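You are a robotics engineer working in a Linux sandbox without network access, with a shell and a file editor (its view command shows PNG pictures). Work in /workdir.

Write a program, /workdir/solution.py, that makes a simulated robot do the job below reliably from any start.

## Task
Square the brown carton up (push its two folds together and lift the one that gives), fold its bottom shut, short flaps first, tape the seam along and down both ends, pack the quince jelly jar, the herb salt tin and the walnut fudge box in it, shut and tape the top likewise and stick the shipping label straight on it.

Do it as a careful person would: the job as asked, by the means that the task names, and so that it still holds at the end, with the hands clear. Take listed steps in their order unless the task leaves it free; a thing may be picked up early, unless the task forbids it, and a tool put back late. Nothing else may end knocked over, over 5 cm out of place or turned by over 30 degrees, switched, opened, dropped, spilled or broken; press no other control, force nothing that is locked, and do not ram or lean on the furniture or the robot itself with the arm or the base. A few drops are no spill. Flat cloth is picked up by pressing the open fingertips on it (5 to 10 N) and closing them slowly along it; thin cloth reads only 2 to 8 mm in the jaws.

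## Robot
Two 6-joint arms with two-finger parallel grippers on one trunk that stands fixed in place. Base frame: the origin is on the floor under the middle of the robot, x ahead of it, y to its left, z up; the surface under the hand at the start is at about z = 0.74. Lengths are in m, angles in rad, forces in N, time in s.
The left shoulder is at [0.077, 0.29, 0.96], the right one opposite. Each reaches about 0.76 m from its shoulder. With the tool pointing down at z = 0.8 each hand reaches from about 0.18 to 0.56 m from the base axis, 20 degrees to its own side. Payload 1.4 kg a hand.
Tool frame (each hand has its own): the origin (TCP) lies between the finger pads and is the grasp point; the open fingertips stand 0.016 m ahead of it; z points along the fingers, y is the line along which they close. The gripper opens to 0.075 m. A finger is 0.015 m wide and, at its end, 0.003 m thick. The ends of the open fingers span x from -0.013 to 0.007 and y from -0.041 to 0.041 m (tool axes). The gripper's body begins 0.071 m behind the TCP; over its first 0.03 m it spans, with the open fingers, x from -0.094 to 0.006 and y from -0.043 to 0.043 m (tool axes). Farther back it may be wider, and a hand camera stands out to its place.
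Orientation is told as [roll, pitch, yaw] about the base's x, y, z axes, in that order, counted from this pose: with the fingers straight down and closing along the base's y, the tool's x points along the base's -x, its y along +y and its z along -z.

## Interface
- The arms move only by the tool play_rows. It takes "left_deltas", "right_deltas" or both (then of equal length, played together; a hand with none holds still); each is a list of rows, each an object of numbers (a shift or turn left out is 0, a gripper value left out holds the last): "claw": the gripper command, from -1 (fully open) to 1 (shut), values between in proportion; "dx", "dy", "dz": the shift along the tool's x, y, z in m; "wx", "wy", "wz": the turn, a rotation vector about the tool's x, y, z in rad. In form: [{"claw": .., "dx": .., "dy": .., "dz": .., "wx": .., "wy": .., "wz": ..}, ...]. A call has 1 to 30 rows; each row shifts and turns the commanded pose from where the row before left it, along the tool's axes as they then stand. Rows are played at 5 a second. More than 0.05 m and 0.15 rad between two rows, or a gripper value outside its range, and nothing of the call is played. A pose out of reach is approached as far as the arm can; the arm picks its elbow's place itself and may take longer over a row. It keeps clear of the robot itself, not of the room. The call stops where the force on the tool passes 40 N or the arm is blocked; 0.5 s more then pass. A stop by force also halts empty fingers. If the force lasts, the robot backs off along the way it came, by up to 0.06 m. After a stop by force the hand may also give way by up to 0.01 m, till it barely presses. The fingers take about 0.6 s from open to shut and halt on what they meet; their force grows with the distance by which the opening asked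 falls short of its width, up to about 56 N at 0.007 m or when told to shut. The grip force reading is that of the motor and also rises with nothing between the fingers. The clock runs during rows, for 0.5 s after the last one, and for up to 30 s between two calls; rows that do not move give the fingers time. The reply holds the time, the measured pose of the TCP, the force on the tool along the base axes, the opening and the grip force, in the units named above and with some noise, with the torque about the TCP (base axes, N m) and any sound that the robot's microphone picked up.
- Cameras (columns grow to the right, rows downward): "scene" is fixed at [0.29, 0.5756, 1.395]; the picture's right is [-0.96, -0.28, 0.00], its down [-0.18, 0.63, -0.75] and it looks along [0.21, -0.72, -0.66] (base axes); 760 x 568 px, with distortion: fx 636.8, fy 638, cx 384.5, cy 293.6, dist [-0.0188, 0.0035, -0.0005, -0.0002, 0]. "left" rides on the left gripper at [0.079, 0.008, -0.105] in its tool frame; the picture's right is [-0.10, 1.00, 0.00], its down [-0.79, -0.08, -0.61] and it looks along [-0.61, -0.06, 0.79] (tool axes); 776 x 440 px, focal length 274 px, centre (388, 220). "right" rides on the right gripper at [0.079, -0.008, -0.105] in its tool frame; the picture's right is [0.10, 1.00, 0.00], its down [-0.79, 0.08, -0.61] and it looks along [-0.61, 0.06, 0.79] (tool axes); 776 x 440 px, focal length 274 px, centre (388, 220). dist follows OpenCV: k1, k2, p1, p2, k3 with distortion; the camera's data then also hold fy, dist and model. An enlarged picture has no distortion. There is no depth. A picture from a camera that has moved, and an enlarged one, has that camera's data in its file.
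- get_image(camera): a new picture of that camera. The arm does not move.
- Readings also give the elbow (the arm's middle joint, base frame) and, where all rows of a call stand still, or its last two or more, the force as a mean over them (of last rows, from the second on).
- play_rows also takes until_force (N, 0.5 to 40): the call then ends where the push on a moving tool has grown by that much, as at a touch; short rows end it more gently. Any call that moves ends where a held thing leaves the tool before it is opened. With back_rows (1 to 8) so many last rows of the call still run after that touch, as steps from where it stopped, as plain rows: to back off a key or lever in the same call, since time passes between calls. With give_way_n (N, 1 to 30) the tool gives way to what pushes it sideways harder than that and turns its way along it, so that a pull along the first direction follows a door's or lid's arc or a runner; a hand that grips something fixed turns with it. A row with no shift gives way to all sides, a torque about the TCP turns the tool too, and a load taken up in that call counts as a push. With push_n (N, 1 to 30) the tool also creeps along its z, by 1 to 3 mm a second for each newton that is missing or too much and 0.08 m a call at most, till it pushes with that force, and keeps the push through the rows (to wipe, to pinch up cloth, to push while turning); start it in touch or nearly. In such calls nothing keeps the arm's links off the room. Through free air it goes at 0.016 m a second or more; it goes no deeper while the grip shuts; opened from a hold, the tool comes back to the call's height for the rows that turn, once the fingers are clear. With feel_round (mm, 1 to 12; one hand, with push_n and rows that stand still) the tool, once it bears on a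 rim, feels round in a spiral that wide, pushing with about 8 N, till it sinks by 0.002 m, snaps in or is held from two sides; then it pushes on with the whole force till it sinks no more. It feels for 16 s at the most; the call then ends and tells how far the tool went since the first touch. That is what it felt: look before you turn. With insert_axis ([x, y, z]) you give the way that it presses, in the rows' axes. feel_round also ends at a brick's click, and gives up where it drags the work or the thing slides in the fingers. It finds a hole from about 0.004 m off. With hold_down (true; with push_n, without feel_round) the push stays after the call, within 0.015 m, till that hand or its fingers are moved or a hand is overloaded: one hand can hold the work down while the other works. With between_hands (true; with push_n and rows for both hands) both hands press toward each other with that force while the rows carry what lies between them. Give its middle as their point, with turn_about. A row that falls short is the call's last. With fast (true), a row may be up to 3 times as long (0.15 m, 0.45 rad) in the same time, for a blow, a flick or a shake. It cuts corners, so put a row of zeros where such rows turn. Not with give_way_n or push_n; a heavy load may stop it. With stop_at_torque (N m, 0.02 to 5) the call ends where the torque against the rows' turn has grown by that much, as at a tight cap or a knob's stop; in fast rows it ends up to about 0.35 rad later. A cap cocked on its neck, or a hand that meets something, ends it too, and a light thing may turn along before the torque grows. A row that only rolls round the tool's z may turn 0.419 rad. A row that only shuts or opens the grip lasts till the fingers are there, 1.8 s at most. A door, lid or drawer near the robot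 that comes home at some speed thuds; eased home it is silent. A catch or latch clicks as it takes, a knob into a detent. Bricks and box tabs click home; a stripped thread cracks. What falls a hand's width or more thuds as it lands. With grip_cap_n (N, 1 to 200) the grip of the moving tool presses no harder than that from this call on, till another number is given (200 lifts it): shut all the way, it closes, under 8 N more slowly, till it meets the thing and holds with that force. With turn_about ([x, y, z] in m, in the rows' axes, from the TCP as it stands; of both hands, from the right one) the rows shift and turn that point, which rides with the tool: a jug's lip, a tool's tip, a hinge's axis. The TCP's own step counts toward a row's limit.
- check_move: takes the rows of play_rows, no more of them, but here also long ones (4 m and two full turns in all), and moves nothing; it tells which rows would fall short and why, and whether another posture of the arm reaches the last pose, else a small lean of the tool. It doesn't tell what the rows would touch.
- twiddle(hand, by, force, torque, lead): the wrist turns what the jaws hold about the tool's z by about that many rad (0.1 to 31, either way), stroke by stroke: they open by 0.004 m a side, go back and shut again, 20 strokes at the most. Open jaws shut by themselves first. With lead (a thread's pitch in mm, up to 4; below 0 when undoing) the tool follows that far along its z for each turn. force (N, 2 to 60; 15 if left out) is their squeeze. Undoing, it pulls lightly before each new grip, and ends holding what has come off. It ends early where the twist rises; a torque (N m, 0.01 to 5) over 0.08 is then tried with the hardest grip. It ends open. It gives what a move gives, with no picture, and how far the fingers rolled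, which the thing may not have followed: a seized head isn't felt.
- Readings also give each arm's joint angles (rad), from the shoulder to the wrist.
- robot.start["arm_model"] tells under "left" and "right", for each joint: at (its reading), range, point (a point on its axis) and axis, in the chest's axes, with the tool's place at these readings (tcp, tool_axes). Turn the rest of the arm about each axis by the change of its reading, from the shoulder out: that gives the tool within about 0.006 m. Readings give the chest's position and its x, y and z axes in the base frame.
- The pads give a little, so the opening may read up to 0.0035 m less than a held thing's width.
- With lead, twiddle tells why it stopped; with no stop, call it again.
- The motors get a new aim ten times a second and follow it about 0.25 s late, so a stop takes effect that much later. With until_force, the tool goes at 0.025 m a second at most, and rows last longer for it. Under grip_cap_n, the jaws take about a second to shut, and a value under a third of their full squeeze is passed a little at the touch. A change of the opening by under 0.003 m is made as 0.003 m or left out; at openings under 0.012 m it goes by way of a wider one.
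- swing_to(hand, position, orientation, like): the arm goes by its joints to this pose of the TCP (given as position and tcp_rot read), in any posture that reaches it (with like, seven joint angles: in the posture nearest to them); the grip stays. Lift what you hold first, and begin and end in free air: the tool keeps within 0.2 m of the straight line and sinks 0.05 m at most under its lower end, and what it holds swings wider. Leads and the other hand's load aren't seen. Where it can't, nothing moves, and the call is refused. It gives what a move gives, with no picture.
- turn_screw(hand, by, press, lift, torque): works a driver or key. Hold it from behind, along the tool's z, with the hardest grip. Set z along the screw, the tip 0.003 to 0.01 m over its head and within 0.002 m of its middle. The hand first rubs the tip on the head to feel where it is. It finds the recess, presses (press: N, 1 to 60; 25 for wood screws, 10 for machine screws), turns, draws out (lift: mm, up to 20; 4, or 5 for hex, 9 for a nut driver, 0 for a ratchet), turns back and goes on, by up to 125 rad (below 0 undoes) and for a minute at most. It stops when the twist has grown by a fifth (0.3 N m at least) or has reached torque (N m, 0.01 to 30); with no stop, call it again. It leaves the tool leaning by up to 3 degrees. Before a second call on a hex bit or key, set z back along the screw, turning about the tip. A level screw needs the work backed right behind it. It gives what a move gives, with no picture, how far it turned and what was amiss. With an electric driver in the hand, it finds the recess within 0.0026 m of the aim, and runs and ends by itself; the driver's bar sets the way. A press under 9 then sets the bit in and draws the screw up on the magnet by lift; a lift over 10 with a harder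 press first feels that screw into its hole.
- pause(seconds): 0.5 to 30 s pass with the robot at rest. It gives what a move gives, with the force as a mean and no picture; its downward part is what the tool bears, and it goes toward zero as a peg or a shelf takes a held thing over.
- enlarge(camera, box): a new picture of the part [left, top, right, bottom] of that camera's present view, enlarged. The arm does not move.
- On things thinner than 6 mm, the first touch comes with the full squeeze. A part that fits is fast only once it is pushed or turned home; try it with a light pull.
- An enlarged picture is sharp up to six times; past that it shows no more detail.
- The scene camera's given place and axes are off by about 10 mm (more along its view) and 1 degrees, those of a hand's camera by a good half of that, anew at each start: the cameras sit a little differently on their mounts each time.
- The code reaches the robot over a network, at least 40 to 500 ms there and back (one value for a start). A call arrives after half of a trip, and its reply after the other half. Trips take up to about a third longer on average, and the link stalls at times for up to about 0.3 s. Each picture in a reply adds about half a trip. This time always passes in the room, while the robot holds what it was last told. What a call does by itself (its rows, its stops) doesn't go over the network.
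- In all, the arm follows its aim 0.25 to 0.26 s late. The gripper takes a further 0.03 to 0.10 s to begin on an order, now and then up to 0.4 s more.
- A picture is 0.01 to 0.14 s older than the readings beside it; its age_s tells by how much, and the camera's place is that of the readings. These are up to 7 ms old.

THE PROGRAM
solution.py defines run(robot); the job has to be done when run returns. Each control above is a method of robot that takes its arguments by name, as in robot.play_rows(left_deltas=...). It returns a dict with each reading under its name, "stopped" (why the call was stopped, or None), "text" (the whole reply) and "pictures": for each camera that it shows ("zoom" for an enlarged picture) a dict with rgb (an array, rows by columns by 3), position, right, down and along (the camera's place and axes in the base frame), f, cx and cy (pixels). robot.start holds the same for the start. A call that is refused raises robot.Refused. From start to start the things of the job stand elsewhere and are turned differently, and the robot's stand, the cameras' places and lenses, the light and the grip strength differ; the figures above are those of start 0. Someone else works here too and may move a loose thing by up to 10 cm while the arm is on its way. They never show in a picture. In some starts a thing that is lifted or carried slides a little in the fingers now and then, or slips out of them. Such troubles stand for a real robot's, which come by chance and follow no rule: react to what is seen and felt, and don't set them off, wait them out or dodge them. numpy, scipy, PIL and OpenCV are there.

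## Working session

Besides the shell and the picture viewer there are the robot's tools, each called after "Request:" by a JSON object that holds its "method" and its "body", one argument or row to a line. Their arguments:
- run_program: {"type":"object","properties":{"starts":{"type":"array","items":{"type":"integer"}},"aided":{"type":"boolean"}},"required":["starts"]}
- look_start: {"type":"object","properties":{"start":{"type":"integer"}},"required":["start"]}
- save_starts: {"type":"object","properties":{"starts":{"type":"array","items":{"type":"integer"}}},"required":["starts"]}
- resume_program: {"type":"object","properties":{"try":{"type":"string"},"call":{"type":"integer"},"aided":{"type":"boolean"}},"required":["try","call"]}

Start 0 reads:
time: 0.0
left_position: [0.3046, 0.1314, 0.9764]
left_tcp_rot: [-0.014, 0.0, -0.01]
left_force: [-0.1, 0.3, -0.1]
left_moment: [-0.04, 0.0, 0.0]
left_width: 0.0752
left_grip_force: 0.1
left_joint angles: [0.524, 0.23, 0.0, 1.581, 1.323, 1.559, 0.513]
left_elbow: [0.1302, 0.2601, 1.217]
right_position: [0.2998, -0.1429, 0.9761]
right_tcp_rot: [0.011, 0.002, 0.009]
right_force: [-0.1, 0.0, 0.0]
right_moment: [-0.02, 0.01, -0.02]
right_width: 0.0752
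right_grip_force: 0.0
right_joint angles: [0.503, 0.197, 0.0, 1.625, 1.316, 1.562, 0.492]
right_elbow: [0.1231, -0.2657, 1.219]
chest position: [0.0001, -0.0, 0.9601]
chest axes: [[1.0, -0.0004, 0.0], [0.0004, 1.0, 0.0], [0.0, 0.0, 1.0]]
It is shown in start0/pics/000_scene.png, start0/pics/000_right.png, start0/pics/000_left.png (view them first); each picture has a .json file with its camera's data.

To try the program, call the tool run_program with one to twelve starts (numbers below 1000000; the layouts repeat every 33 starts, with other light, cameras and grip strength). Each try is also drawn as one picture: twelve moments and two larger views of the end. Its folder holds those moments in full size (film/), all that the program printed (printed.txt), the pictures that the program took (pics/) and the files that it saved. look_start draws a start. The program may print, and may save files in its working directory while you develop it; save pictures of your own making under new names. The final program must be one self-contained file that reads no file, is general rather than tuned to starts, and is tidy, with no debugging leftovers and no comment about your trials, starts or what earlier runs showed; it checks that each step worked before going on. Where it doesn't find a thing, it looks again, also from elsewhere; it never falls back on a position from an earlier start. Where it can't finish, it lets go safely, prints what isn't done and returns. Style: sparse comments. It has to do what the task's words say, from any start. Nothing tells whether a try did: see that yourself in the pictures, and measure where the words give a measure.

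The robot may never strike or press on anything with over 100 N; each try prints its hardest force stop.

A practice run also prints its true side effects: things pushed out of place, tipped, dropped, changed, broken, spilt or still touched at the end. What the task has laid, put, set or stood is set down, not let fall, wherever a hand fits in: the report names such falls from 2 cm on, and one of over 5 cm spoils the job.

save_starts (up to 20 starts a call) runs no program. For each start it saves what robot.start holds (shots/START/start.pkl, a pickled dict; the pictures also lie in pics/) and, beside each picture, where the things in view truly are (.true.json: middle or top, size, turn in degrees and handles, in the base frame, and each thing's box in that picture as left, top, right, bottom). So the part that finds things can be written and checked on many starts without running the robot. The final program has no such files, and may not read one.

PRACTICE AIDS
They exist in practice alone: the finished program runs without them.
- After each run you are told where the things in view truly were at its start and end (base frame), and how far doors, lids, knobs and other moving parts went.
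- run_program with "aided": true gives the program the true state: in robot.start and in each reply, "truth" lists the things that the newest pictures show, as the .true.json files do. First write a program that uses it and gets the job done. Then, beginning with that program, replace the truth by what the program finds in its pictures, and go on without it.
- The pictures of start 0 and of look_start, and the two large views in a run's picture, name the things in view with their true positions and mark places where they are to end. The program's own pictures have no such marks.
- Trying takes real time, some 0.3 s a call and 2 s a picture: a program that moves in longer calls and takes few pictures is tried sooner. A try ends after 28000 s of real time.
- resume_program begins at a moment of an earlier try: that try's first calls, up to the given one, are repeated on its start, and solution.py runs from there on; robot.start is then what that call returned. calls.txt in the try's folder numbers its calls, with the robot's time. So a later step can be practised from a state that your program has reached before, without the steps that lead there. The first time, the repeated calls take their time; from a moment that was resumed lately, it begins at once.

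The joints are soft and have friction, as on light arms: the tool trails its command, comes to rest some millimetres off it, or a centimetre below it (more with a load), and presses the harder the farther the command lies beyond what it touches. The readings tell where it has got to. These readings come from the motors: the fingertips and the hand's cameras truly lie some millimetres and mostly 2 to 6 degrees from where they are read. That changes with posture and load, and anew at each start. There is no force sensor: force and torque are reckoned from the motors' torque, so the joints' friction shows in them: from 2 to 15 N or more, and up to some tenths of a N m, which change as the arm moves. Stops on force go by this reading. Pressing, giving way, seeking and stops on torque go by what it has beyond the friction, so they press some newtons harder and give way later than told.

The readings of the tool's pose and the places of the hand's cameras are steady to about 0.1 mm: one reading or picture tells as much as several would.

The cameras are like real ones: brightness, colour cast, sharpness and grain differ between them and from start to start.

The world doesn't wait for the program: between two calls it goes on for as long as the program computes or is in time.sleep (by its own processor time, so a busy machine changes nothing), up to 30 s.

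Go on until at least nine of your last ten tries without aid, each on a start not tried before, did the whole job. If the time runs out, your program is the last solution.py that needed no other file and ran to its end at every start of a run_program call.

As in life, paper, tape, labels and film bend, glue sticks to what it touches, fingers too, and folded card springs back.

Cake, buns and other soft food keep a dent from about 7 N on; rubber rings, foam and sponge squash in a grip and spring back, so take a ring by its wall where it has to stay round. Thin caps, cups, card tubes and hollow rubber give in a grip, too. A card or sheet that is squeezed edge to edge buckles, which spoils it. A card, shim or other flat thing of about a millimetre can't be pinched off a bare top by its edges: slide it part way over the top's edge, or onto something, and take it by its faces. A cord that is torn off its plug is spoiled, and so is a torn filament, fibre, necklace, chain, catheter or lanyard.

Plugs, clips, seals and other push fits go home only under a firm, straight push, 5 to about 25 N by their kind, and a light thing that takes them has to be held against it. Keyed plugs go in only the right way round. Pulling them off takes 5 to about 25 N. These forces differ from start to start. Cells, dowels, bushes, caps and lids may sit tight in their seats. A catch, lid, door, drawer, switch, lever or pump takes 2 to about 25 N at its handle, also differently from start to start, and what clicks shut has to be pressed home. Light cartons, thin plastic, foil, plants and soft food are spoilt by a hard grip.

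```bash
cd /workdir; ls -laR . | head -50; nproc; free -g; python3 -V
```

```text
.:
total 16
drwxr-xr-x  4 agent agent 4096 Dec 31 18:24 .
drwxr-xr-x 22 root  root  4096 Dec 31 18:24 ..
drwxr-xr-x  2 agent agent 4096 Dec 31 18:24 pics
drwxr-xr-x  3 agent agent 4096 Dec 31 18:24 start0

./pics:
total 8
drwxr-xr-x 2 agent agent 4096 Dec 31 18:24 .
drwxr-xr-x 4 agent agent 4096 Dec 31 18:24 ..

./start0:
total 12
drwxr-xr-x 3 agent agent 4096 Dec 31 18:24 .
drwxr-xr-x 4 agent agent 4096 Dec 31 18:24 ..
drwxr-xr-x 2 agent agent 4096 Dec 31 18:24 pics

./start0/pics:
total 1500
drwxr-xr-x 2 agent agent   4096 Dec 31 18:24 .
drwxr-xr-x 3 agent agent   4096 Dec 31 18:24 ..
-rw-r--r-- 1 agent agent    198 Jan  1  1970 000_left.json
-rw-r--r-- 1 agent agent 495801 Jan  1  1970 000_left.png
-rw-r--r-- 1 agent agent    195 Jan  1  1970 000_right.json
-rw-r--r-- 1 agent agent 415041 Jan  1  1970 000_right.png
-rw-r--r-- 1 agent agent    274 Jan  1  1970 000_scene.json
-rw-r--r-- 1 agent agent 594007 Jan  1  1970 000_scene.png
2
               total        used        free      shared  buff/cache   available
Mem:               3           0           3           0           0           3
Swap:              0           0           0
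Python 3.13.15
```

View /workdir/start0/pics/000_scene.png

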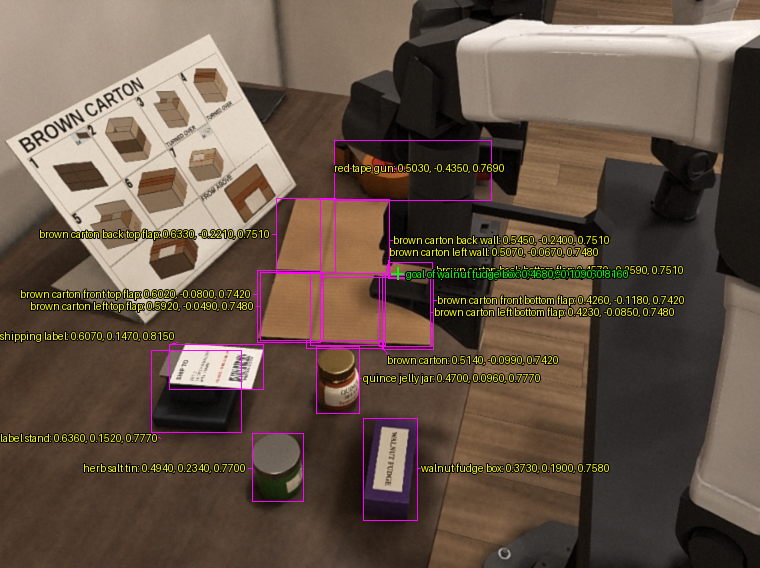

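View /workdir/start0/pics/000_right.png

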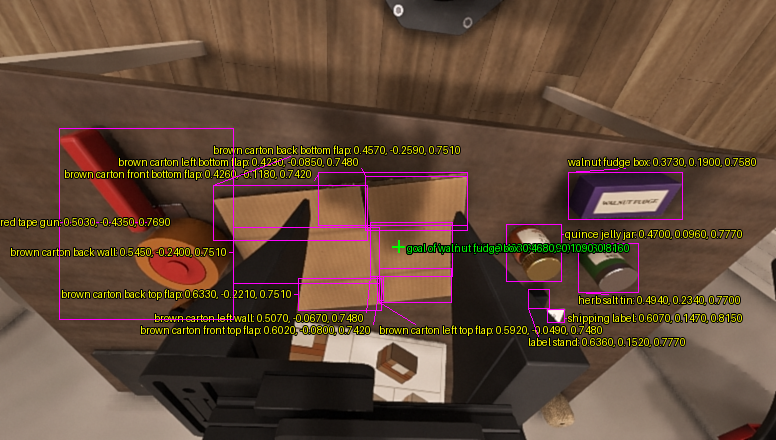

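View /workdir/start0/pics/000_left.png

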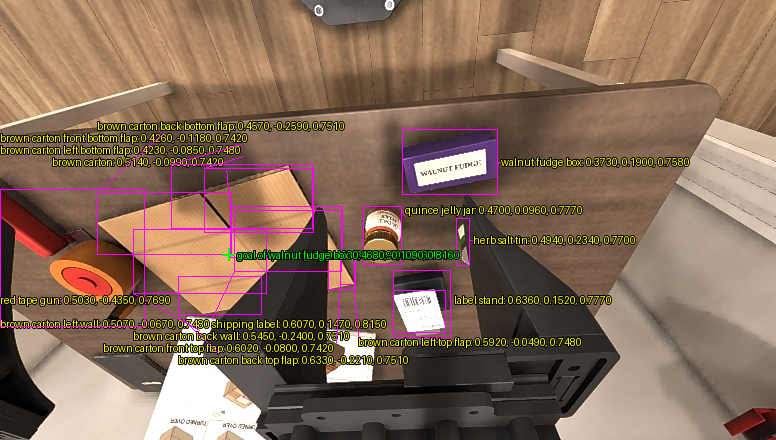

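Request:
{"method": "save_starts", "body": {
  "starts": [0,1,2,3,4,5,6,7,8,9,10,11,12,13,14,15,16,17,18,19]
}}

```text
shots/0: start.pkl, pics/000_scene.true.json, pics/000_right.true.json, pics/000_left.true.json
shots/1: start.pkl, pics/000_scene.true.json, pics/000_right.true.json, pics/000_left.true.json
shots/2: start.pkl, pics/000_scene.true.json, pics/000_right.true.json, pics/000_left.true.json
shots/3: start.pkl, pics/000_scene.true.json, pics/000_right.true.json, pics/000_left.true.json
shots/4: start.pkl, pics/000_scene.true.json, pics/000_right.true.json, pics/000_left.true.json
shots/5: start.pkl, pics/000_scene.true.json, pics/000_right.true.json, pics/000_left.true.json
shots/6: start.pkl, pics/000_scene.true.json, pics/000_right.true.json, pics/000_left.true.json
shots/7: start.pkl, pics/000_scene.true.json, pics/000_right.true.json, pics/000_left.true.json
shots/8: start.pkl, pics/000_scene.true.json, pics/000_right.true.json, pics/000_left.true.json
shots/9: start.pkl, pics/000_scene.true.json, pics/000_right.true.json, pics/000_left.true.json
shots/10: start.pkl, pics/000_scene.true.json, pics/000_right.true.json, pics/000_left.true.json
shots/11: start.pkl, pics/000_scene.true.json, pics/000_right.true.json, pics/000_left.true.json
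shots/12: start.pkl, pics/000_scene.true.json, pics/000_right.true.json, pics/000_left.true.json
shots/13: start.pkl, pics/000_scene.true.json, pics/000_right.true.json, pics/000_left.true.json
shots/14: start.pkl, pics/000_scene.true.json, pics/000_right.true.json, pics/000_left.true.json
shots/15: start.pkl, pics/000_scene.true.json, pics/000_right.true.json, pics/000_left.true.json
shots/16: start.pkl, pics/000_scene.true.json, pics/000_right.true.json, pics/000_left.true.json
shots/17: start.pkl, pics/000_scene.true.json, pics/000_right.true.json, pics/000_left.true.json
shots/18: start.pkl, pics/000_scene.true.json, pics/000_right.true.json, pics/000_left.true.json
shots/19: start.pkl, pics/000_scene.true.json, pics/000_right.true.json, pics/000_left.true.json
```

```bash
cd /workdir; cat start0/pics/*.json; pip list 2>/dev/null
```

```text
{"position": [0.2262, 0.1408, 1.0818], "right": [0.1074, 0.9942, -0.0141], "down": [0.7866, -0.0764, 0.6127], "along": [0.608, -0.077, -0.7902], "f": 273.9, "cx": 388.0, "cy": 220.0, "age_s": 0.101}{"position": [0.2198, -0.153, 1.0806], "right": [-0.1068, 0.9943, 0.0104], "down": [0.787, 0.0781, 0.612], "along": [0.6077, 0.0735, -0.7908], "f": 273.9, "cx": 388.0, "cy": 220.0, "age_s": 0.13}{"position": [0.29, 0.5756, 1.395], "right": [-0.9601, -0.2795, 0.0], "down": [-0.1837, 0.631, -0.7537], "along": [0.2107, -0.7237, -0.6572], "f": 636.8, "cx": 384.5, "cy": 293.6, "fy": 638.0, "dist": [-0.0188, 0.0035, -0.0005, -0.0002, 0], "model": "radial", "age_s": 0.11}
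```

Request:
{"method": "save_starts", "body": {
  "starts": [20,21,22,23,24,25,26,27,28,29,30,31,32]
}}

```text
shots/20: start.pkl, pics/000_scene.true.json, pics/000_right.true.json, pics/000_left.true.json
shots/21: start.pkl, pics/000_scene.true.json, pics/000_right.true.json, pics/000_left.true.json
shots/22: start.pkl, pics/000_scene.true.json, pics/000_right.true.json, pics/000_left.true.json
shots/23: start.pkl, pics/000_scene.true.json, pics/000_right.true.json, pics/000_left.true.json
shots/24: start.pkl, pics/000_scene.true.json, pics/000_right.true.json, pics/000_left.true.json
shots/25: start.pkl, pics/000_scene.true.json, pics/000_right.true.json, pics/000_left.true.json
shots/26: start.pkl, pics/000_scene.true.json, pics/000_right.true.json, pics/000_left.true.json
shots/27: start.pkl, pics/000_scene.true.json, pics/000_right.true.json, pics/000_left.true.json
shots/28: start.pkl, pics/000_scene.true.json, pics/000_right.true.json, pics/000_left.true.json
shots/29: start.pkl, pics/000_scene.true.json, pics/000_right.true.json, pics/000_left.true.json
shots/30: start.pkl, pics/000_scene.true.json, pics/000_right.true.json, pics/000_left.true.json
shots/31: start.pkl, pics/000_scene.true.json, pics/000_right.true.json, pics/000_left.true.json
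shots/32: start.pkl, pics/000_scene.true.json, pics/000_right.true.json, pics/000_left.true.json
```

```bash
cd /workdir; ls shots/0 shots/0/pics; cat shots/0/pics/000_scene.true.json; echo; python3 -c "
import pickle,pprint
d=pickle.load(open('shots/0/start.pkl','rb'))
for k,v in d.items():
    if k=='pictures':
        for c,p in v.items(): print(c,{a:(b if a!='rgb' else b.shape) for a,b in p.items()})
    else: print(k,':',v)
"; python3 -c "
import numpy, scipy, cv2, PIL; print(numpy.__version__, scipy.__version__, cv2.__version__, PIL.__version__)
import importlib
for m in ['matplotlib','mujoco','sklearn','skimage','torch','numba']:
    try: importlib.import_module(m); print(m,'ok')
    except Exception as e: print(m,'no')
"
```

```text
shots/0:
pics
start.pkl

shots/0/pics:
000_left.json
000_left.png
000_left.true.json
000_right.json
000_right.png
000_right.true.json
000_scene.json
000_scene.png
000_scene.true.json
{"time_s": 0.0, "things": [{"name": "brown carton", "centre": [0.514, -0.099, 0.742], "size": [0.21, 0.106, 0.004], "yaw": -78.0, "tilt": 0, "foot_top_z": [0.74, 0.743], "box": [306, 340, 383, 348]}, {"name": "quince jelly jar", "centre": [0.47, 0.096, 0.777], "size": [0.054, 0.054, 0.075], "yaw": -117.0, "tilt": 0, "foot_top_z": [0.74, 0.815], "box": [316, 346, 359, 413]}, {"name": "brown carton inside", "top": [0.468, -0.109, 0.816], "size": [0.198, 0.133], "yaw": -78.0}, {"name": "herb salt tin", "centre": [0.494, 0.234, 0.77], "size": [0.052, 0.052, 0.06], "yaw": -77.0, "tilt": 0, "foot_top_z": [0.74, 0.8], "box": [252, 433, 303, 501]}, {"name": "walnut fudge box", "centre": [0.373, 0.19, 0.758], "size": [0.11, 0.05, 0.036], "yaw": 99.0, "tilt": 0, "foot_top_z": [0.74, 0.776], "box": [363, 418, 417, 520]}, {"name": "shipping label", "centre": [0.607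, 0.147, 0.815], "size": [0.064, 0.1, 0.0], "yaw": -79.0, "tilt": 0, "foot_top_z": [0.814, 0.816], "box": [169, 344, 263, 389]}, {"name": "brown carton left bottom flap", "centre": [0.423, -0.085, 0.748], "handles": [[0.4, -0.114, 0.749]], "moves": "turns", "axis": [0.21, -0.98, 0.03], "pivot": [0.459, -0.077, 0.748], "now": 0.0, "shut_open": [90.0, 0.0], "box": [379, 277, 430, 346]}, {"name": "brown carton front bottom flap", "centre": [0.426, -0.118, 0.742], "handles": [[0.391, -0.091, 0.742]], "moves": "turns", "axis": [-0.21, 0.98, 0.0], "pivot": [0.462, -0.11, 0.742], "now": 0.0, "shut_open": [90.0, 0.0], "box": [382, 275, 433, 349]}, {"name": "brown carton back bottom flap", "centre": [0.457, -0.259, 0.751], "handles": [[0.436, -0.299, 0.751]], "moves": "turns", "axis": [0.21, -0.98, 0.0], "pivot": [0.493, -0.252, 0.751], "now": 0.0, "shut_open": [90.0, 0.0], "box": [388, 262, 432, 278]}, {"name": "brown carton left wall", "centre": [0.507, -0.067, 0.748], "moves": "turns", "axis": [-0.98, -0.21, 0.0], "pivot": [0.523, -0.138, 0.749], "now": 2.0, "shut_open": [90.0, 0.0], "box": [310, 273, 385, 345]}, {"name": "brown carton back wall", "centre": [0.545, -0.24, 0.751], "moves": "turns", "axis": [-0.98, -0.21, 0.0], "pivot": [0.567, -0.343, 0.749], "now": 178.0, "shut_open": [90.0, 0.0], "box": [320, 199, 389, 277]}, {"name": "brown carton left top flap", "centre": [0.592, -0.049, 0.748], "handles": [[0.619, -0.043, 0.748]], "moves": "turns", "axis": [-0.21, 0.98, -0.03], "pivot": [0.555, -0.056, 0.748], "now": 0.0, "shut_open": [90.0, 0.0], "box": [260, 272, 323, 340]}, {"name": "brown carton front top flap", "centre": [0.602, -0.08, 0.742], "handles": [[0.63, -0.074, 0.742]], "moves": "turns", "axis": [0.21, -0.98, 0.0], "pivot": [0.566, -0.088, 0.742], "now": 0.0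, "shut_open": [90.0, 0.0], "box": [257, 270, 320, 342]}, {"name": "label stand", "centre": [0.636, 0.152, 0.777], "size": [0.09, 0.105, 0.075], "yaw": -79.0, "tilt": 0, "foot_top_z": [0.74, 0.815], "box": [151, 350, 241, 432]}, {"name": "brown carton back top flap", "centre": [0.633, -0.221, 0.751], "handles": [[0.661, -0.215, 0.751]], "moves": "turns", "axis": [-0.21, 0.98, 0.0], "pivot": [0.597, -0.229, 0.751], "now": 0.0, "shut_open": [90.0, 0.0], "box": [276, 198, 335, 273]}, {"name": "red tape gun", "centre": [0.503, -0.435, 0.769], "size": [0.307, 0.125, 0.058], "yaw": 12.0, "tilt": 0, "foot_top_z": [0.74, 0.798], "handles": [[0.415, -0.471, 0.769]], "box": [334, 140, 491, 200]}]}
stopped : None
text : time: 0.0
left_position: [0.3046, 0.1314, 0.9764]
left_tcp_rot: [-0.014, 0.0, -0.01]
left_force: [-0.1, 0.3, -0.1]
left_moment: [-0.04, 0.0, 0.0]
left_width: 0.0752
left_grip_force: 0.1
left_joint angles: [0.524, 0.23, 0.0, 1.581, 1.323, 1.559, 0.513]
left_elbow: [0.1302, 0.2601, 1.217]
right_position: [0.2998, -0.1429, 0.9761]
right_tcp_rot: [0.011, 0.002, 0.009]
right_force: [-0.1, 0.0, 0.0]
right_moment: [-0.02, 0.01, -0.02]
right_width: 0.0752
right_grip_force: 0.0
right_joint angles: [0.503, 0.197, 0.0, 1.625, 1.316, 1.562, 0.492]
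right_elbow: [0.1231, -0.2657, 1.219]
chest position: [0.0001, -0.0, 0.9601]
chest axes: [[1.0, -0.0004, 0.0], [0.0004, 1.0, 0.0], [0.0, 0.0, 1.0]]
time : 0.0
left_position : [0.3046, 0.1314, 0.9764]
left_tcp_rot : [-0.014, 0.0, -0.01]
left_force : [-0.1, 0.3, -0.1]
left_moment : [-0.04, 0.0, 0.0]
left_width : 0.0752
left_grip_force : 0.1
left_joint angles : [0.524, 0.23, 0.0, 1.581, 1.323, 1.559, 0.513]
left_elbow : [0.1302, 0.2601, 1.217]
right_position : [0.2998, -0.1429, 0.9761]
right_tcp_rot : [0.011, 0.002, 0.009]
right_force : [-0.1, 0.0, 0.0]
right_moment : [-0.02, 0.01, -0.02]
right_width : 0.0752
right_grip_force : 0.0
right_joint angles : [0.503, 0.197, 0.0, 1.625, 1.316, 1.562, 0.492]
right_elbow : [0.1231, -0.2657, 1.219]
chest position : [0.0001, -0.0, 0.9601]
chest axes : [[1.0, -0.0004, 0.0], [0.0004, 1.0, 0.0], [0.0, 0.0, 1.0]]
scene {'position': array([0.29  , 0.5756, 1.395 ]), 'right': array([-0.9601, -0.2795,  0.    ]), 'down': array([-0.1837,  0.631 , -0.7537]), 'along': array([ 0.2107, -0.7237, -0.6572]), 'f': 636.8, 'cx': 384.5, 'cy': 293.6, 'fy': 638.0, 'dist': array([-0.0188,  0.0035, -0.0005, -0.0002,  0.    ]), 'model': 'radial', 'age_s': 0.11, 'rgb': (568, 760, 3)}
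right {'position': array([ 0.2198, -0.153 ,  1.0806]), 'right': array([-0.1068,  0.9943,  0.0104]), 'down': array([0.787 , 0.0781, 0.612 ]), 'along': array([ 0.6077,  0.0735, -0.7908]), 'f': 273.9, 'cx': 388.0, 'cy': 220.0, 'age_s': 0.13, 'rgb': (440, 776, 3)}
left {'position': array([0.2262, 0.1408, 1.0818]), 'right': array([ 0.1074,  0.9942, -0.0141]), 'down': array([ 0.7866, -0.0764,  0.6127]), 'along': array([ 0.608 , -0.077 , -0.7902]), 'f': 273.9, 'cx': 388.0, 'cy': 220.0, 'age_s': 0.101, 'rgb': (440, 776, 3)}
arm_model : {'left': {'at': [0.52325, 0.23126, 0.0, 1.5804, 1.32331, 1.55806, 0.51313], 'range': [[-2.58309, 3.01942], [-1.53589, 2.05949], [0.0, 0.0], [0.03491, 3.05433], [-1.53589, 1.53589], [0.03491, 3.10669], [-2.05949, 2.05949]], 'point': [[0.06, 0.3, -0.0409], [0.0773, 0.29, 0.0], [0.0773, 0.29, 0.0], [0.1297, 0.2598, 0.257], [0.3482, 0.1337, 0.2568], [0.3829, 0.1138, 0.1831], [0.3486, 0.133, 0.1475]], 'axis': [[0.0, 0.0, -1.0], [0.4997, 0.8662, 0.0], [0.0, 0.0, 0.0], [0.4997, 0.8662, 0.0], [0.4997, 0.8662, 0.0], [0.8662, -0.4997, 0.0067], [0.0006, 0.0144, 0.9999]], 'slides': [False, False, False, False, False, False, False], 'tcp': [0.3046, 0.1315, 0.0165], 'tool_axes': [[-1.0, 0.0101, 0.0004], [0.0101, 0.9998, -0.0144], [-0.0006, -0.0144, -0.9999]]}, 'right': {'at': [0.50231, 0.1967, 0.0, 1.62455, 1.31633, 1.56137, 0.49288], 'range': [[-2.58309, 3.01942], [-1.53589, 2.05949], [0.0, 0.0], [0.03491, 3.05433], [-1.53589, 1.53589], [0.03491, 3.10669], [-2.05949, 2.05949]], 'point': [[0.06, -0.3, -0.0409], [0.0775, -0.2903, 0.0], [0.0775, -0.2903, 0.0], [0.1227, -0.2655, 0.2589], [0.3438, -0.1441, 0.2563], [0.3787, -0.1249, 0.1825], [0.344, -0.1436, 0.147]], 'axis': [[0.0, 0.0, 1.0], [-0.4815, 0.8764, 0.0], [0.0, 0.0, 0.0], [-0.4815, 0.8764, 0.0], [-0.4815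, 0.8764, 0.0], [-0.8764, -0.4815, -0.004], [-0.0011, 0.0103, -0.9999]], 'slides': [False, False, False, False, False, False, False], 'tcp': [0.2999, -0.1427, 0.0161], 'tool_axes': [[-1.0, -0.0095, 0.001], [-0.0095, 0.9999, 0.0103], [-0.0011, 0.0103, -0.9999]]}}
2.3.5 1.16.1 4.12.0 12.3.0
matplotlib no
mujoco ok
sklearn no
skimage no
torch no
numba no
```

```bash
cd /workdir; mkdir -p tmp; cat > tmp/mont.py <<'E'
import sys,cv2,numpy as np
def mont(files,cols,out,scale=1.0):
    ims=[cv2.imread(f) if isinstance(f,str) else f for f in files]
    ims=[cv2.resize(i,None,fx=scale,fy=scale,interpolation=cv2.INTER_AREA if scale<1 else cv2.INTER_CUBIC) for i in ims]
    h=max(i.shape[0] for i in ims); w=max(i.shape[1] for i in ims)
    rows=(len(ims)+cols-1)//cols
    M=np.zeros((rows*h,cols*w,3),np.uint8)
    for k,i in enumerate(ims):
        M[k//cols*h:k//cols*h+i.shape[0],k%cols*w:k%cols*w+i.shape[1]]=i
        if isinstance(files[k],str): cv2.putText(M,'/'.join(files[k].split('/')[-3:])[-30:],(k%cols*w+3,k//cols*h+12),0,0.4,(0,255,255),1)
    cv2.imwrite(out,M)
if __name__=='__main__':
    mont(sys.argv[4:],int(sys.argv[2]),sys.argv[1],float(sys.argv[3]))
E
python3 tmp/mont.py tmp/a.png 4 0.6 shots/{0..11}/pics/000_scene.png
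python3 - <<'E'
import json,glob
for s in range(33):
    T={}
    for c in ['scene','left','right']:
        for t in json.load(open(f'shots/{s}/pics/000_{c}.true.json'))['things']: T[t['name']]=t
    o=f'{s:2d} '
    for n in T:
        t=T[n]
        if 'flap' in n or 'wall' in n: continue
        c=t.get('centre',t.get('top'))
        o+=f"| {n[:14]} {c[0]:.3f},{c[1]:.3f} y{t['yaw']:.0f} {[round(x*1000) for x in t['size']]} "
    print(o)
E
```

```text
 0 | brown carton 0.514,-0.099 y-78 [210, 106, 4] | quince jelly j 0.470,0.096 y-117 [54, 54, 75] | brown carton i 0.468,-0.109 y-78 [198, 133] | herb salt tin 0.494,0.234 y-77 [52, 52, 60] | walnut fudge b 0.373,0.190 y99 [110, 50, 36] | shipping label 0.607,0.147 y-79 [64, 100, 0] | label stand 0.636,0.152 y-79 [90, 105, 75] | red tape gun 0.503,-0.435 y12 [307, 125, 58] 
 1 | brown carton 0.445,-0.071 y-110 [210, 106, 4] | quince jelly j 0.416,0.130 y-100 [54, 54, 75] | brown carton i 0.401,-0.055 y-110 [198, 133] | herb salt tin 0.387,0.230 y-81 [52, 52, 60] | walnut fudge b 0.278,0.198 y121 [110, 50, 36] | shipping label 0.533,0.115 y-71 [64, 100, 0] | label stand 0.561,0.125 y-71 [90, 105, 75] 
 2 | brown carton 0.441,-0.183 y-95 [210, 106, 4] | quince jelly j 0.452,0.032 y-88 [54, 54, 75] | brown carton i 0.394,-0.178 y-95 [198, 133] | herb salt tin 0.469,0.134 y-97 [52, 52, 60] | walnut fudge b 0.365,0.072 y-101 [110, 50, 36] | shipping label 0.550,0.042 y-82 [64, 100, 0] 
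 3 | brown carton 0.445,-0.167 y-90 [210, 106, 4] | quince jelly j 0.446,0.010 y-90 [54, 54, 75] | brown carton i 0.398,-0.167 y-90 [198, 133] | herb salt tin 0.446,0.110 y-90 [52, 52, 60] | walnut fudge b 0.317,0.093 y64 [110, 50, 36] | shipping label 0.559,0.050 y-90 [64, 100, 0] | label stand 0.589,0.050 y-90 [90, 105, 75] 
 4 | brown carton 0.491,-0.227 y-78 [210, 106, 4] | quince jelly j 0.430,-0.026 y-83 [54, 54, 75] | brown carton i 0.445,-0.237 y-78 [198, 133] | herb salt tin 0.452,0.089 y-75 [52, 52, 60] | walnut fudge b 0.325,-0.050 y148 [110, 50, 36] | shipping label 0.554,-0.035 y-88 [64, 100, 0] | red tape gun 0.452,-0.558 y-2 [307, 125, 58] | label stand 0.584,-0.034 y-88 [90, 105, 75] 
 5 | brown carton 0.521,-0.193 y-63 [210, 106, 4] | quince jelly j 0.480,0.084 y-100 [54, 54, 75] | brown carton i 0.479,-0.214 y-63 [198, 133] | herb salt tin 0.509,0.181 y-92 [52, 52, 60] | walnut fudge b 0.391,0.123 y-75 [110, 50, 36] | shipping label 0.624,0.106 y-102 [64, 100, 0] | red tape gun 0.552,-0.523 y23 [307, 125, 58] 
 6 | quince jelly j 0.498,0.165 y-102 [54, 54, 75] | brown carton i 0.462,-0.016 y-117 [198, 133] | herb salt tin 0.504,0.246 y-82 [52, 52, 60] | walnut fudge b 0.386,0.179 y-61 [110, 50, 36] | shipping label 0.625,0.173 y-104 [64, 100, 0] 
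 7 | brown carton 0.436,-0.164 y-112 [210, 106, 4] | quince jelly j 0.376,0.045 y-97 [54, 54, 75] | brown carton i 0.392,-0.147 y-112 [198, 133] | herb salt tin 0.426,0.150 y-55 [52, 52, 60] | walnut fudge b 0.309,0.150 y83 [110, 50, 36] | shipping label 0.548,0.061 y-106 [64, 100, 0] 
 8 | brown carton 0.474,0.005 y-108 [210, 106, 4] | quince jelly j 0.434,0.180 y-99 [54, 54, 75] | brown carton i 0.429,0.019 y-108 [198, 133] | herb salt tin 0.456,0.279 y-94 [52, 52, 60] | walnut fudge b 0.327,0.229 y-44 [110, 50, 36] | shipping label 0.598,0.188 y-73 [64, 100, 0] | label stand 0.626,0.197 y-73 [90, 105, 75] 
 9 | brown carton 0.469,-0.104 y-73 [210, 106, 4] | quince jelly j 0.448,0.170 y-86 [54, 54, 75] | brown carton i 0.424,-0.118 y-73 [198, 133] | herb salt tin 0.439,0.277 y-107 [52, 52, 60] | walnut fudge b 0.339,0.169 y48 [110, 50, 36] | shipping label 0.557,0.213 y-127 [64, 100, 0] 
10 | brown carton 0.390,-0.141 y-98 [210, 106, 4] | quince jelly j 0.410,0.042 y-102 [54, 54, 75] | brown carton i 0.343,-0.134 y-98 [198, 133] | herb salt tin 0.431,0.174 y-73 [52, 52, 60] | walnut fudge b 0.298,0.104 y-179 [110, 50, 36] | shipping label 0.543,0.110 y-110 [64, 100, 0] 
11 | brown carton 0.408,-0.154 y-63 [210, 106, 4] | quince jelly j 0.406,0.098 y-67 [54, 54, 75] | brown carton i 0.366,-0.175 y-63 [198, 133] | herb salt tin 0.418,0.211 y-56 [52, 52, 60] | walnut fudge b 0.269,0.144 y-151 [110, 50, 36] | shipping label 0.539,0.139 y-92 [64, 100, 0] | red tape gun 0.445,-0.483 y-1 [307, 125, 58] 
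12 | brown carton 0.474,-0.157 y-88 [210, 106, 4] | quince jelly j 0.440,0.065 y-84 [54, 54, 75] | brown carton i 0.427,-0.159 y-88 [198, 133] | herb salt tin 0.459,0.162 y-97 [52, 52, 60] | walnut fudge b 0.342,0.068 y-76 [110, 50, 36] | shipping label 0.566,0.074 y-104 [64, 100, 0] 
13 | brown carton 0.440,-0.147 y-117 [210, 106, 4] | quince jelly j 0.431,0.080 y-86 [54, 54, 75] | brown carton i 0.397,-0.126 y-117 [198, 133] | herb salt tin 0.446,0.167 y-89 [52, 52, 60] | walnut fudge b 0.323,0.119 y-41 [110, 50, 36] | shipping label 0.547,0.043 y-81 [64, 100, 0] 
14 | brown carton 0.438,-0.075 y-79 [210, 106, 4] | quince jelly j 0.455,0.098 y-113 [54, 54, 75] | brown carton i 0.391,-0.083 y-79 [198, 133] | herb salt tin 0.482,0.192 y-78 [52, 52, 60] | walnut fudge b 0.341,0.183 y-23 [110, 50, 36] | shipping label 0.593,0.167 y-99 [64, 100, 0] | red tape gun 0.456,-0.439 y-15 [307, 125, 58] 
15 | brown carton 0.488,-0.129 y-116 [210, 106, 4] | quince jelly j 0.504,0.052 y-75 [54, 54, 75] | brown carton i 0.446,-0.109 y-116 [198, 133] | herb salt tin 0.504,0.151 y-79 [52, 52, 60] | walnut fudge b 0.406,0.082 y-73 [110, 50, 36] | shipping label 0.616,0.069 y-98 [64, 100, 0] 
16 | brown carton 0.504,-0.198 y-99 [210, 106, 4] | quince jelly j 0.449,0.020 y-95 [54, 54, 75] | brown carton i 0.458,-0.191 y-99 [198, 133] | herb salt tin 0.415,0.137 y-98 [52, 52, 60] | walnut fudge b 0.325,0.097 y109 [110, 50, 36] | shipping label 0.553,0.039 y-109 [64, 100, 0] | label stand 0.581,0.030 y-109 [90, 105, 75] 
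17 | brown carton 0.475,-0.179 y-75 [210, 106, 4] | quince jelly j 0.468,0.086 y-88 [54, 54, 75] | brown carton i 0.430,-0.191 y-75 [198, 133] | herb salt tin 0.442,0.177 y-105 [52, 52, 60] | walnut fudge b 0.319,0.128 y90 [110, 50, 36] | shipping label 0.570,0.093 y-81 [64, 100, 0] 
18 | brown carton 0.413,-0.213 y-83 [210, 106, 4] | quince jelly j 0.396,0.010 y-90 [54, 54, 75] | brown carton i 0.367,-0.219 y-83 [198, 133] | herb salt tin 0.423,0.139 y-85 [52, 52, 60] | walnut fudge b 0.293,0.052 y30 [110, 50, 36] | shipping label 0.496,0.036 y-111 [64, 100, 0] 
19 | brown carton 0.467,-0.061 y-87 [210, 106, 4] | quince jelly j 0.458,0.126 y-108 [54, 54, 75] | brown carton i 0.420,-0.063 y-87 [198, 133] | herb salt tin 0.437,0.228 y-90 [52, 52, 60] | walnut fudge b 0.331,0.201 y-79 [110, 50, 36] | shipping label 0.564,0.147 y-81 [64, 100, 0] | label stand 0.593,0.152 y-81 [90, 105, 75] 
20 | brown carton 0.427,-0.097 y-85 [210, 106, 4] | quince jelly j 0.446,0.132 y-101 [54, 54, 75] | brown carton i 0.380,-0.101 y-85 [198, 133] | herb salt tin 0.439,0.212 y-90 [52, 52, 60] | walnut fudge b 0.337,0.160 y11 [110, 50, 36] | shipping label 0.553,0.185 y-118 [64, 100, 0] 
21 | brown carton 0.419,-0.021 y-63 [210, 106, 4] | quince jelly j 0.451,0.168 y-97 [54, 54, 75] | brown carton i 0.377,-0.043 y-63 [198, 133] | herb salt tin 0.447,0.286 y-112 [52, 52, 60] | walnut fudge b 0.327,0.249 y-121 [110, 50, 36] | shipping label 0.565,0.207 y-87 [64, 100, 0] | label stand 0.594,0.208 y-87 [90, 105, 75] 
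22 | brown carton 0.478,-0.128 y-61 [210, 106, 4] | quince jelly j 0.492,0.051 y-103 [54, 54, 75] | brown carton i 0.436,-0.151 y-61 [198, 133] | herb salt tin 0.483,0.140 y-105 [52, 52, 60] | walnut fudge b 0.384,0.078 y113 [110, 50, 36] | shipping label 0.612,0.091 y-119 [64, 100, 0] 
23 | brown carton 0.543,-0.111 y-108 [210, 106, 4] | quince jelly j 0.519,0.063 y-106 [54, 54, 75] | brown carton i 0.498,-0.096 y-108 [198, 133] | herb salt tin 0.540,0.164 y-62 [52, 52, 60] | walnut fudge b 0.432,0.134 y-95 [110, 50, 36] | shipping label 0.681,0.127 y-122 [64, 100, 0] 
24 | brown carton 0.422,-0.152 y-168 [210, 106, 4] | quince jelly j 0.589,0.059 y-100 [54, 54, 75] | brown carton i 0.412,-0.106 y-168 [198, 133] | herb salt tin 0.676,0.151 y-144 [52, 52, 60] | walnut fudge b 0.570,0.179 y-122 [110, 50, 36] | shipping label 0.685,-0.024 y-156 [64, 100, 0] | red tape gun 0.295,-0.372 y-51 [307, 125, 58] 
25 | brown carton 0.446,-0.051 y-60 [210, 106, 4] | quince jelly j 0.437,0.116 y-108 [54, 54, 75] | brown carton i 0.405,-0.075 y-60 [198, 133] | herb salt tin 0.440,0.205 y-112 [52, 52, 60] | walnut fudge b 0.332,0.191 y-96 [110, 50, 36] | shipping label 0.598,0.132 y-53 [64, 100, 0] | label stand 0.622,0.150 y-53 [90, 105, 75] 
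26 | brown carton 0.454,-0.063 y-114 [210, 106, 4] | quince jelly j 0.457,0.129 y-104 [54, 54, 75] | brown carton i 0.411,-0.044 y-114 [198, 133] | herb salt tin 0.475,0.209 y-91 [52, 52, 60] | walnut fudge b 0.342,0.216 y-138 [110, 50, 36] | shipping label 0.574,0.174 y-103 [64, 100, 0] 
27 | brown carton 0.496,-0.017 y-90 [210, 106, 4] | quince jelly j 0.496,0.160 y-90 [54, 54, 75] | brown carton i 0.448,-0.017 y-90 [198, 133] | herb salt tin 0.496,0.260 y-90 [52, 52, 60] | walnut fudge b 0.399,0.229 y-113 [110, 50, 36] | shipping label 0.609,0.200 y-90 [64, 100, 0] 
28 | brown carton 0.502,-0.115 y-70 [210, 106, 4] | quince jelly j 0.441,0.062 y-93 [54, 54, 75] | brown carton i 0.457,-0.131 y-70 [198, 133] | herb salt tin 0.459,0.178 y-104 [52, 52, 60] | walnut fudge b 0.369,0.151 y-92 [110, 50, 36] | shipping label 0.566,0.078 y-80 [64, 100, 0] | label stand 0.595,0.083 y-80 [90, 105, 75] 
29 | brown carton 0.485,-0.181 y-96 [210, 106, 4] | quince jelly j 0.428,0.045 y-84 [54, 54, 75] | brown carton i 0.438,-0.177 y-96 [198, 133] | herb salt tin 0.423,0.160 y-108 [52, 52, 60] | walnut fudge b 0.318,0.101 y-73 [110, 50, 36] | shipping label 0.546,0.116 y-88 [64, 100, 0] 
30 | brown carton 0.446,-0.157 y-74 [210, 106, 4] | quince jelly j 0.497,0.137 y-99 [54, 54, 75] | brown carton i 0.401,-0.170 y-74 [198, 133] | herb salt tin 0.508,0.229 y-63 [52, 52, 60] | walnut fudge b 0.394,0.142 y68 [110, 50, 36] | shipping label 0.630,0.141 y-111 [64, 100, 0] 
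31 | brown carton 0.505,-0.193 y-108 [210, 106, 4] | quince jelly j 0.453,0.038 y-82 [54, 54, 75] | brown carton i 0.460,-0.178 y-108 [198, 133] | herb salt tin 0.451,0.116 y-97 [52, 52, 60] | walnut fudge b 0.344,0.011 y-157 [110, 50, 36] | shipping label 0.560,0.026 y-98 [64, 100, 0] | label stand 0.589,0.021 y-98 [90, 105, 75] | red tape gun 0.443,-0.567 y5 [307, 125, 58] 
32 | brown carton 0.522,-0.169 y-85 [210, 106, 4] | quince jelly j 0.526,0.030 y-80 [54, 54, 75] | brown carton i 0.475,-0.173 y-85 [198, 133] | herb salt tin 0.513,0.106 y-95 [52, 52, 60] | walnut fudge b 0.362,0.015 y91 [110, 50, 36] | shipping label 0.646,0.014 y-104 [64, 100, 0] | red tape gun 0.502,-0.483 y3 [307, 125, 58] 
```

View /workdir/tmp/a.png

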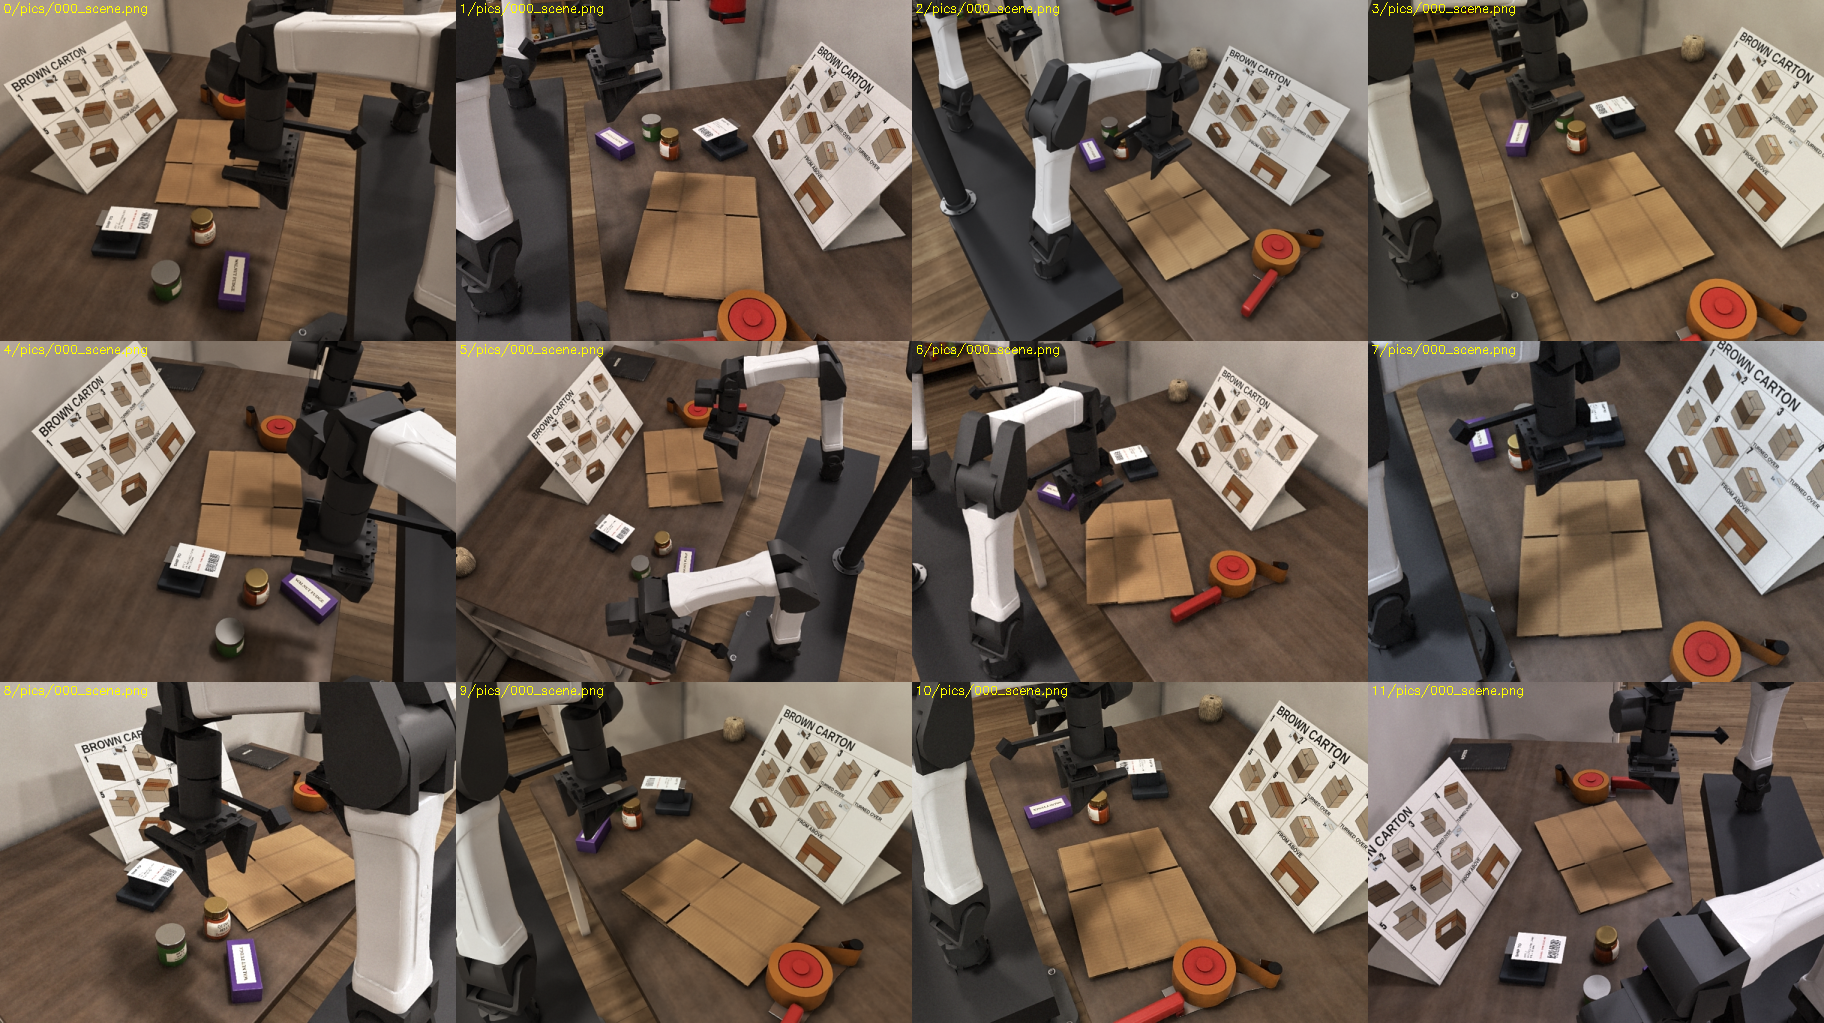

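```bash
cd /workdir; python3 tmp/mont.py tmp/a.png 4 0.6 shots/{12..23}/pics/000_scene.png;  python3 tmp/mont.py tmp/b.png 3 0.8 shots/{24..32}/pics/000_scene.png
cat > solution.py <<'E'
import numpy as np
def run(robot):
    print([m for m in dir(robot) if not m.startswith('_')])
    print(robot.start.keys())
    for t in robot.start.get('truth', []): print(t)
    r = robot.enlarge(camera='scene', box=[480,50,760,420])
    print(r['text'], r.keys(), r['pictures'].keys())
    r = robot.enlarge(camera='scene', box=[540,60,760,240])
    r = robot.enlarge(camera='scene', box=[490,200,710,400])
    r = robot.enlarge(camera='scene', box=[500,350,720,540])
    r = robot.enlarge(camera='scene', box=[300,220,580,480])
    r = robot.enlarge(camera='scene', box=[260,160,460,300])
E
```

```text
(no output)
```

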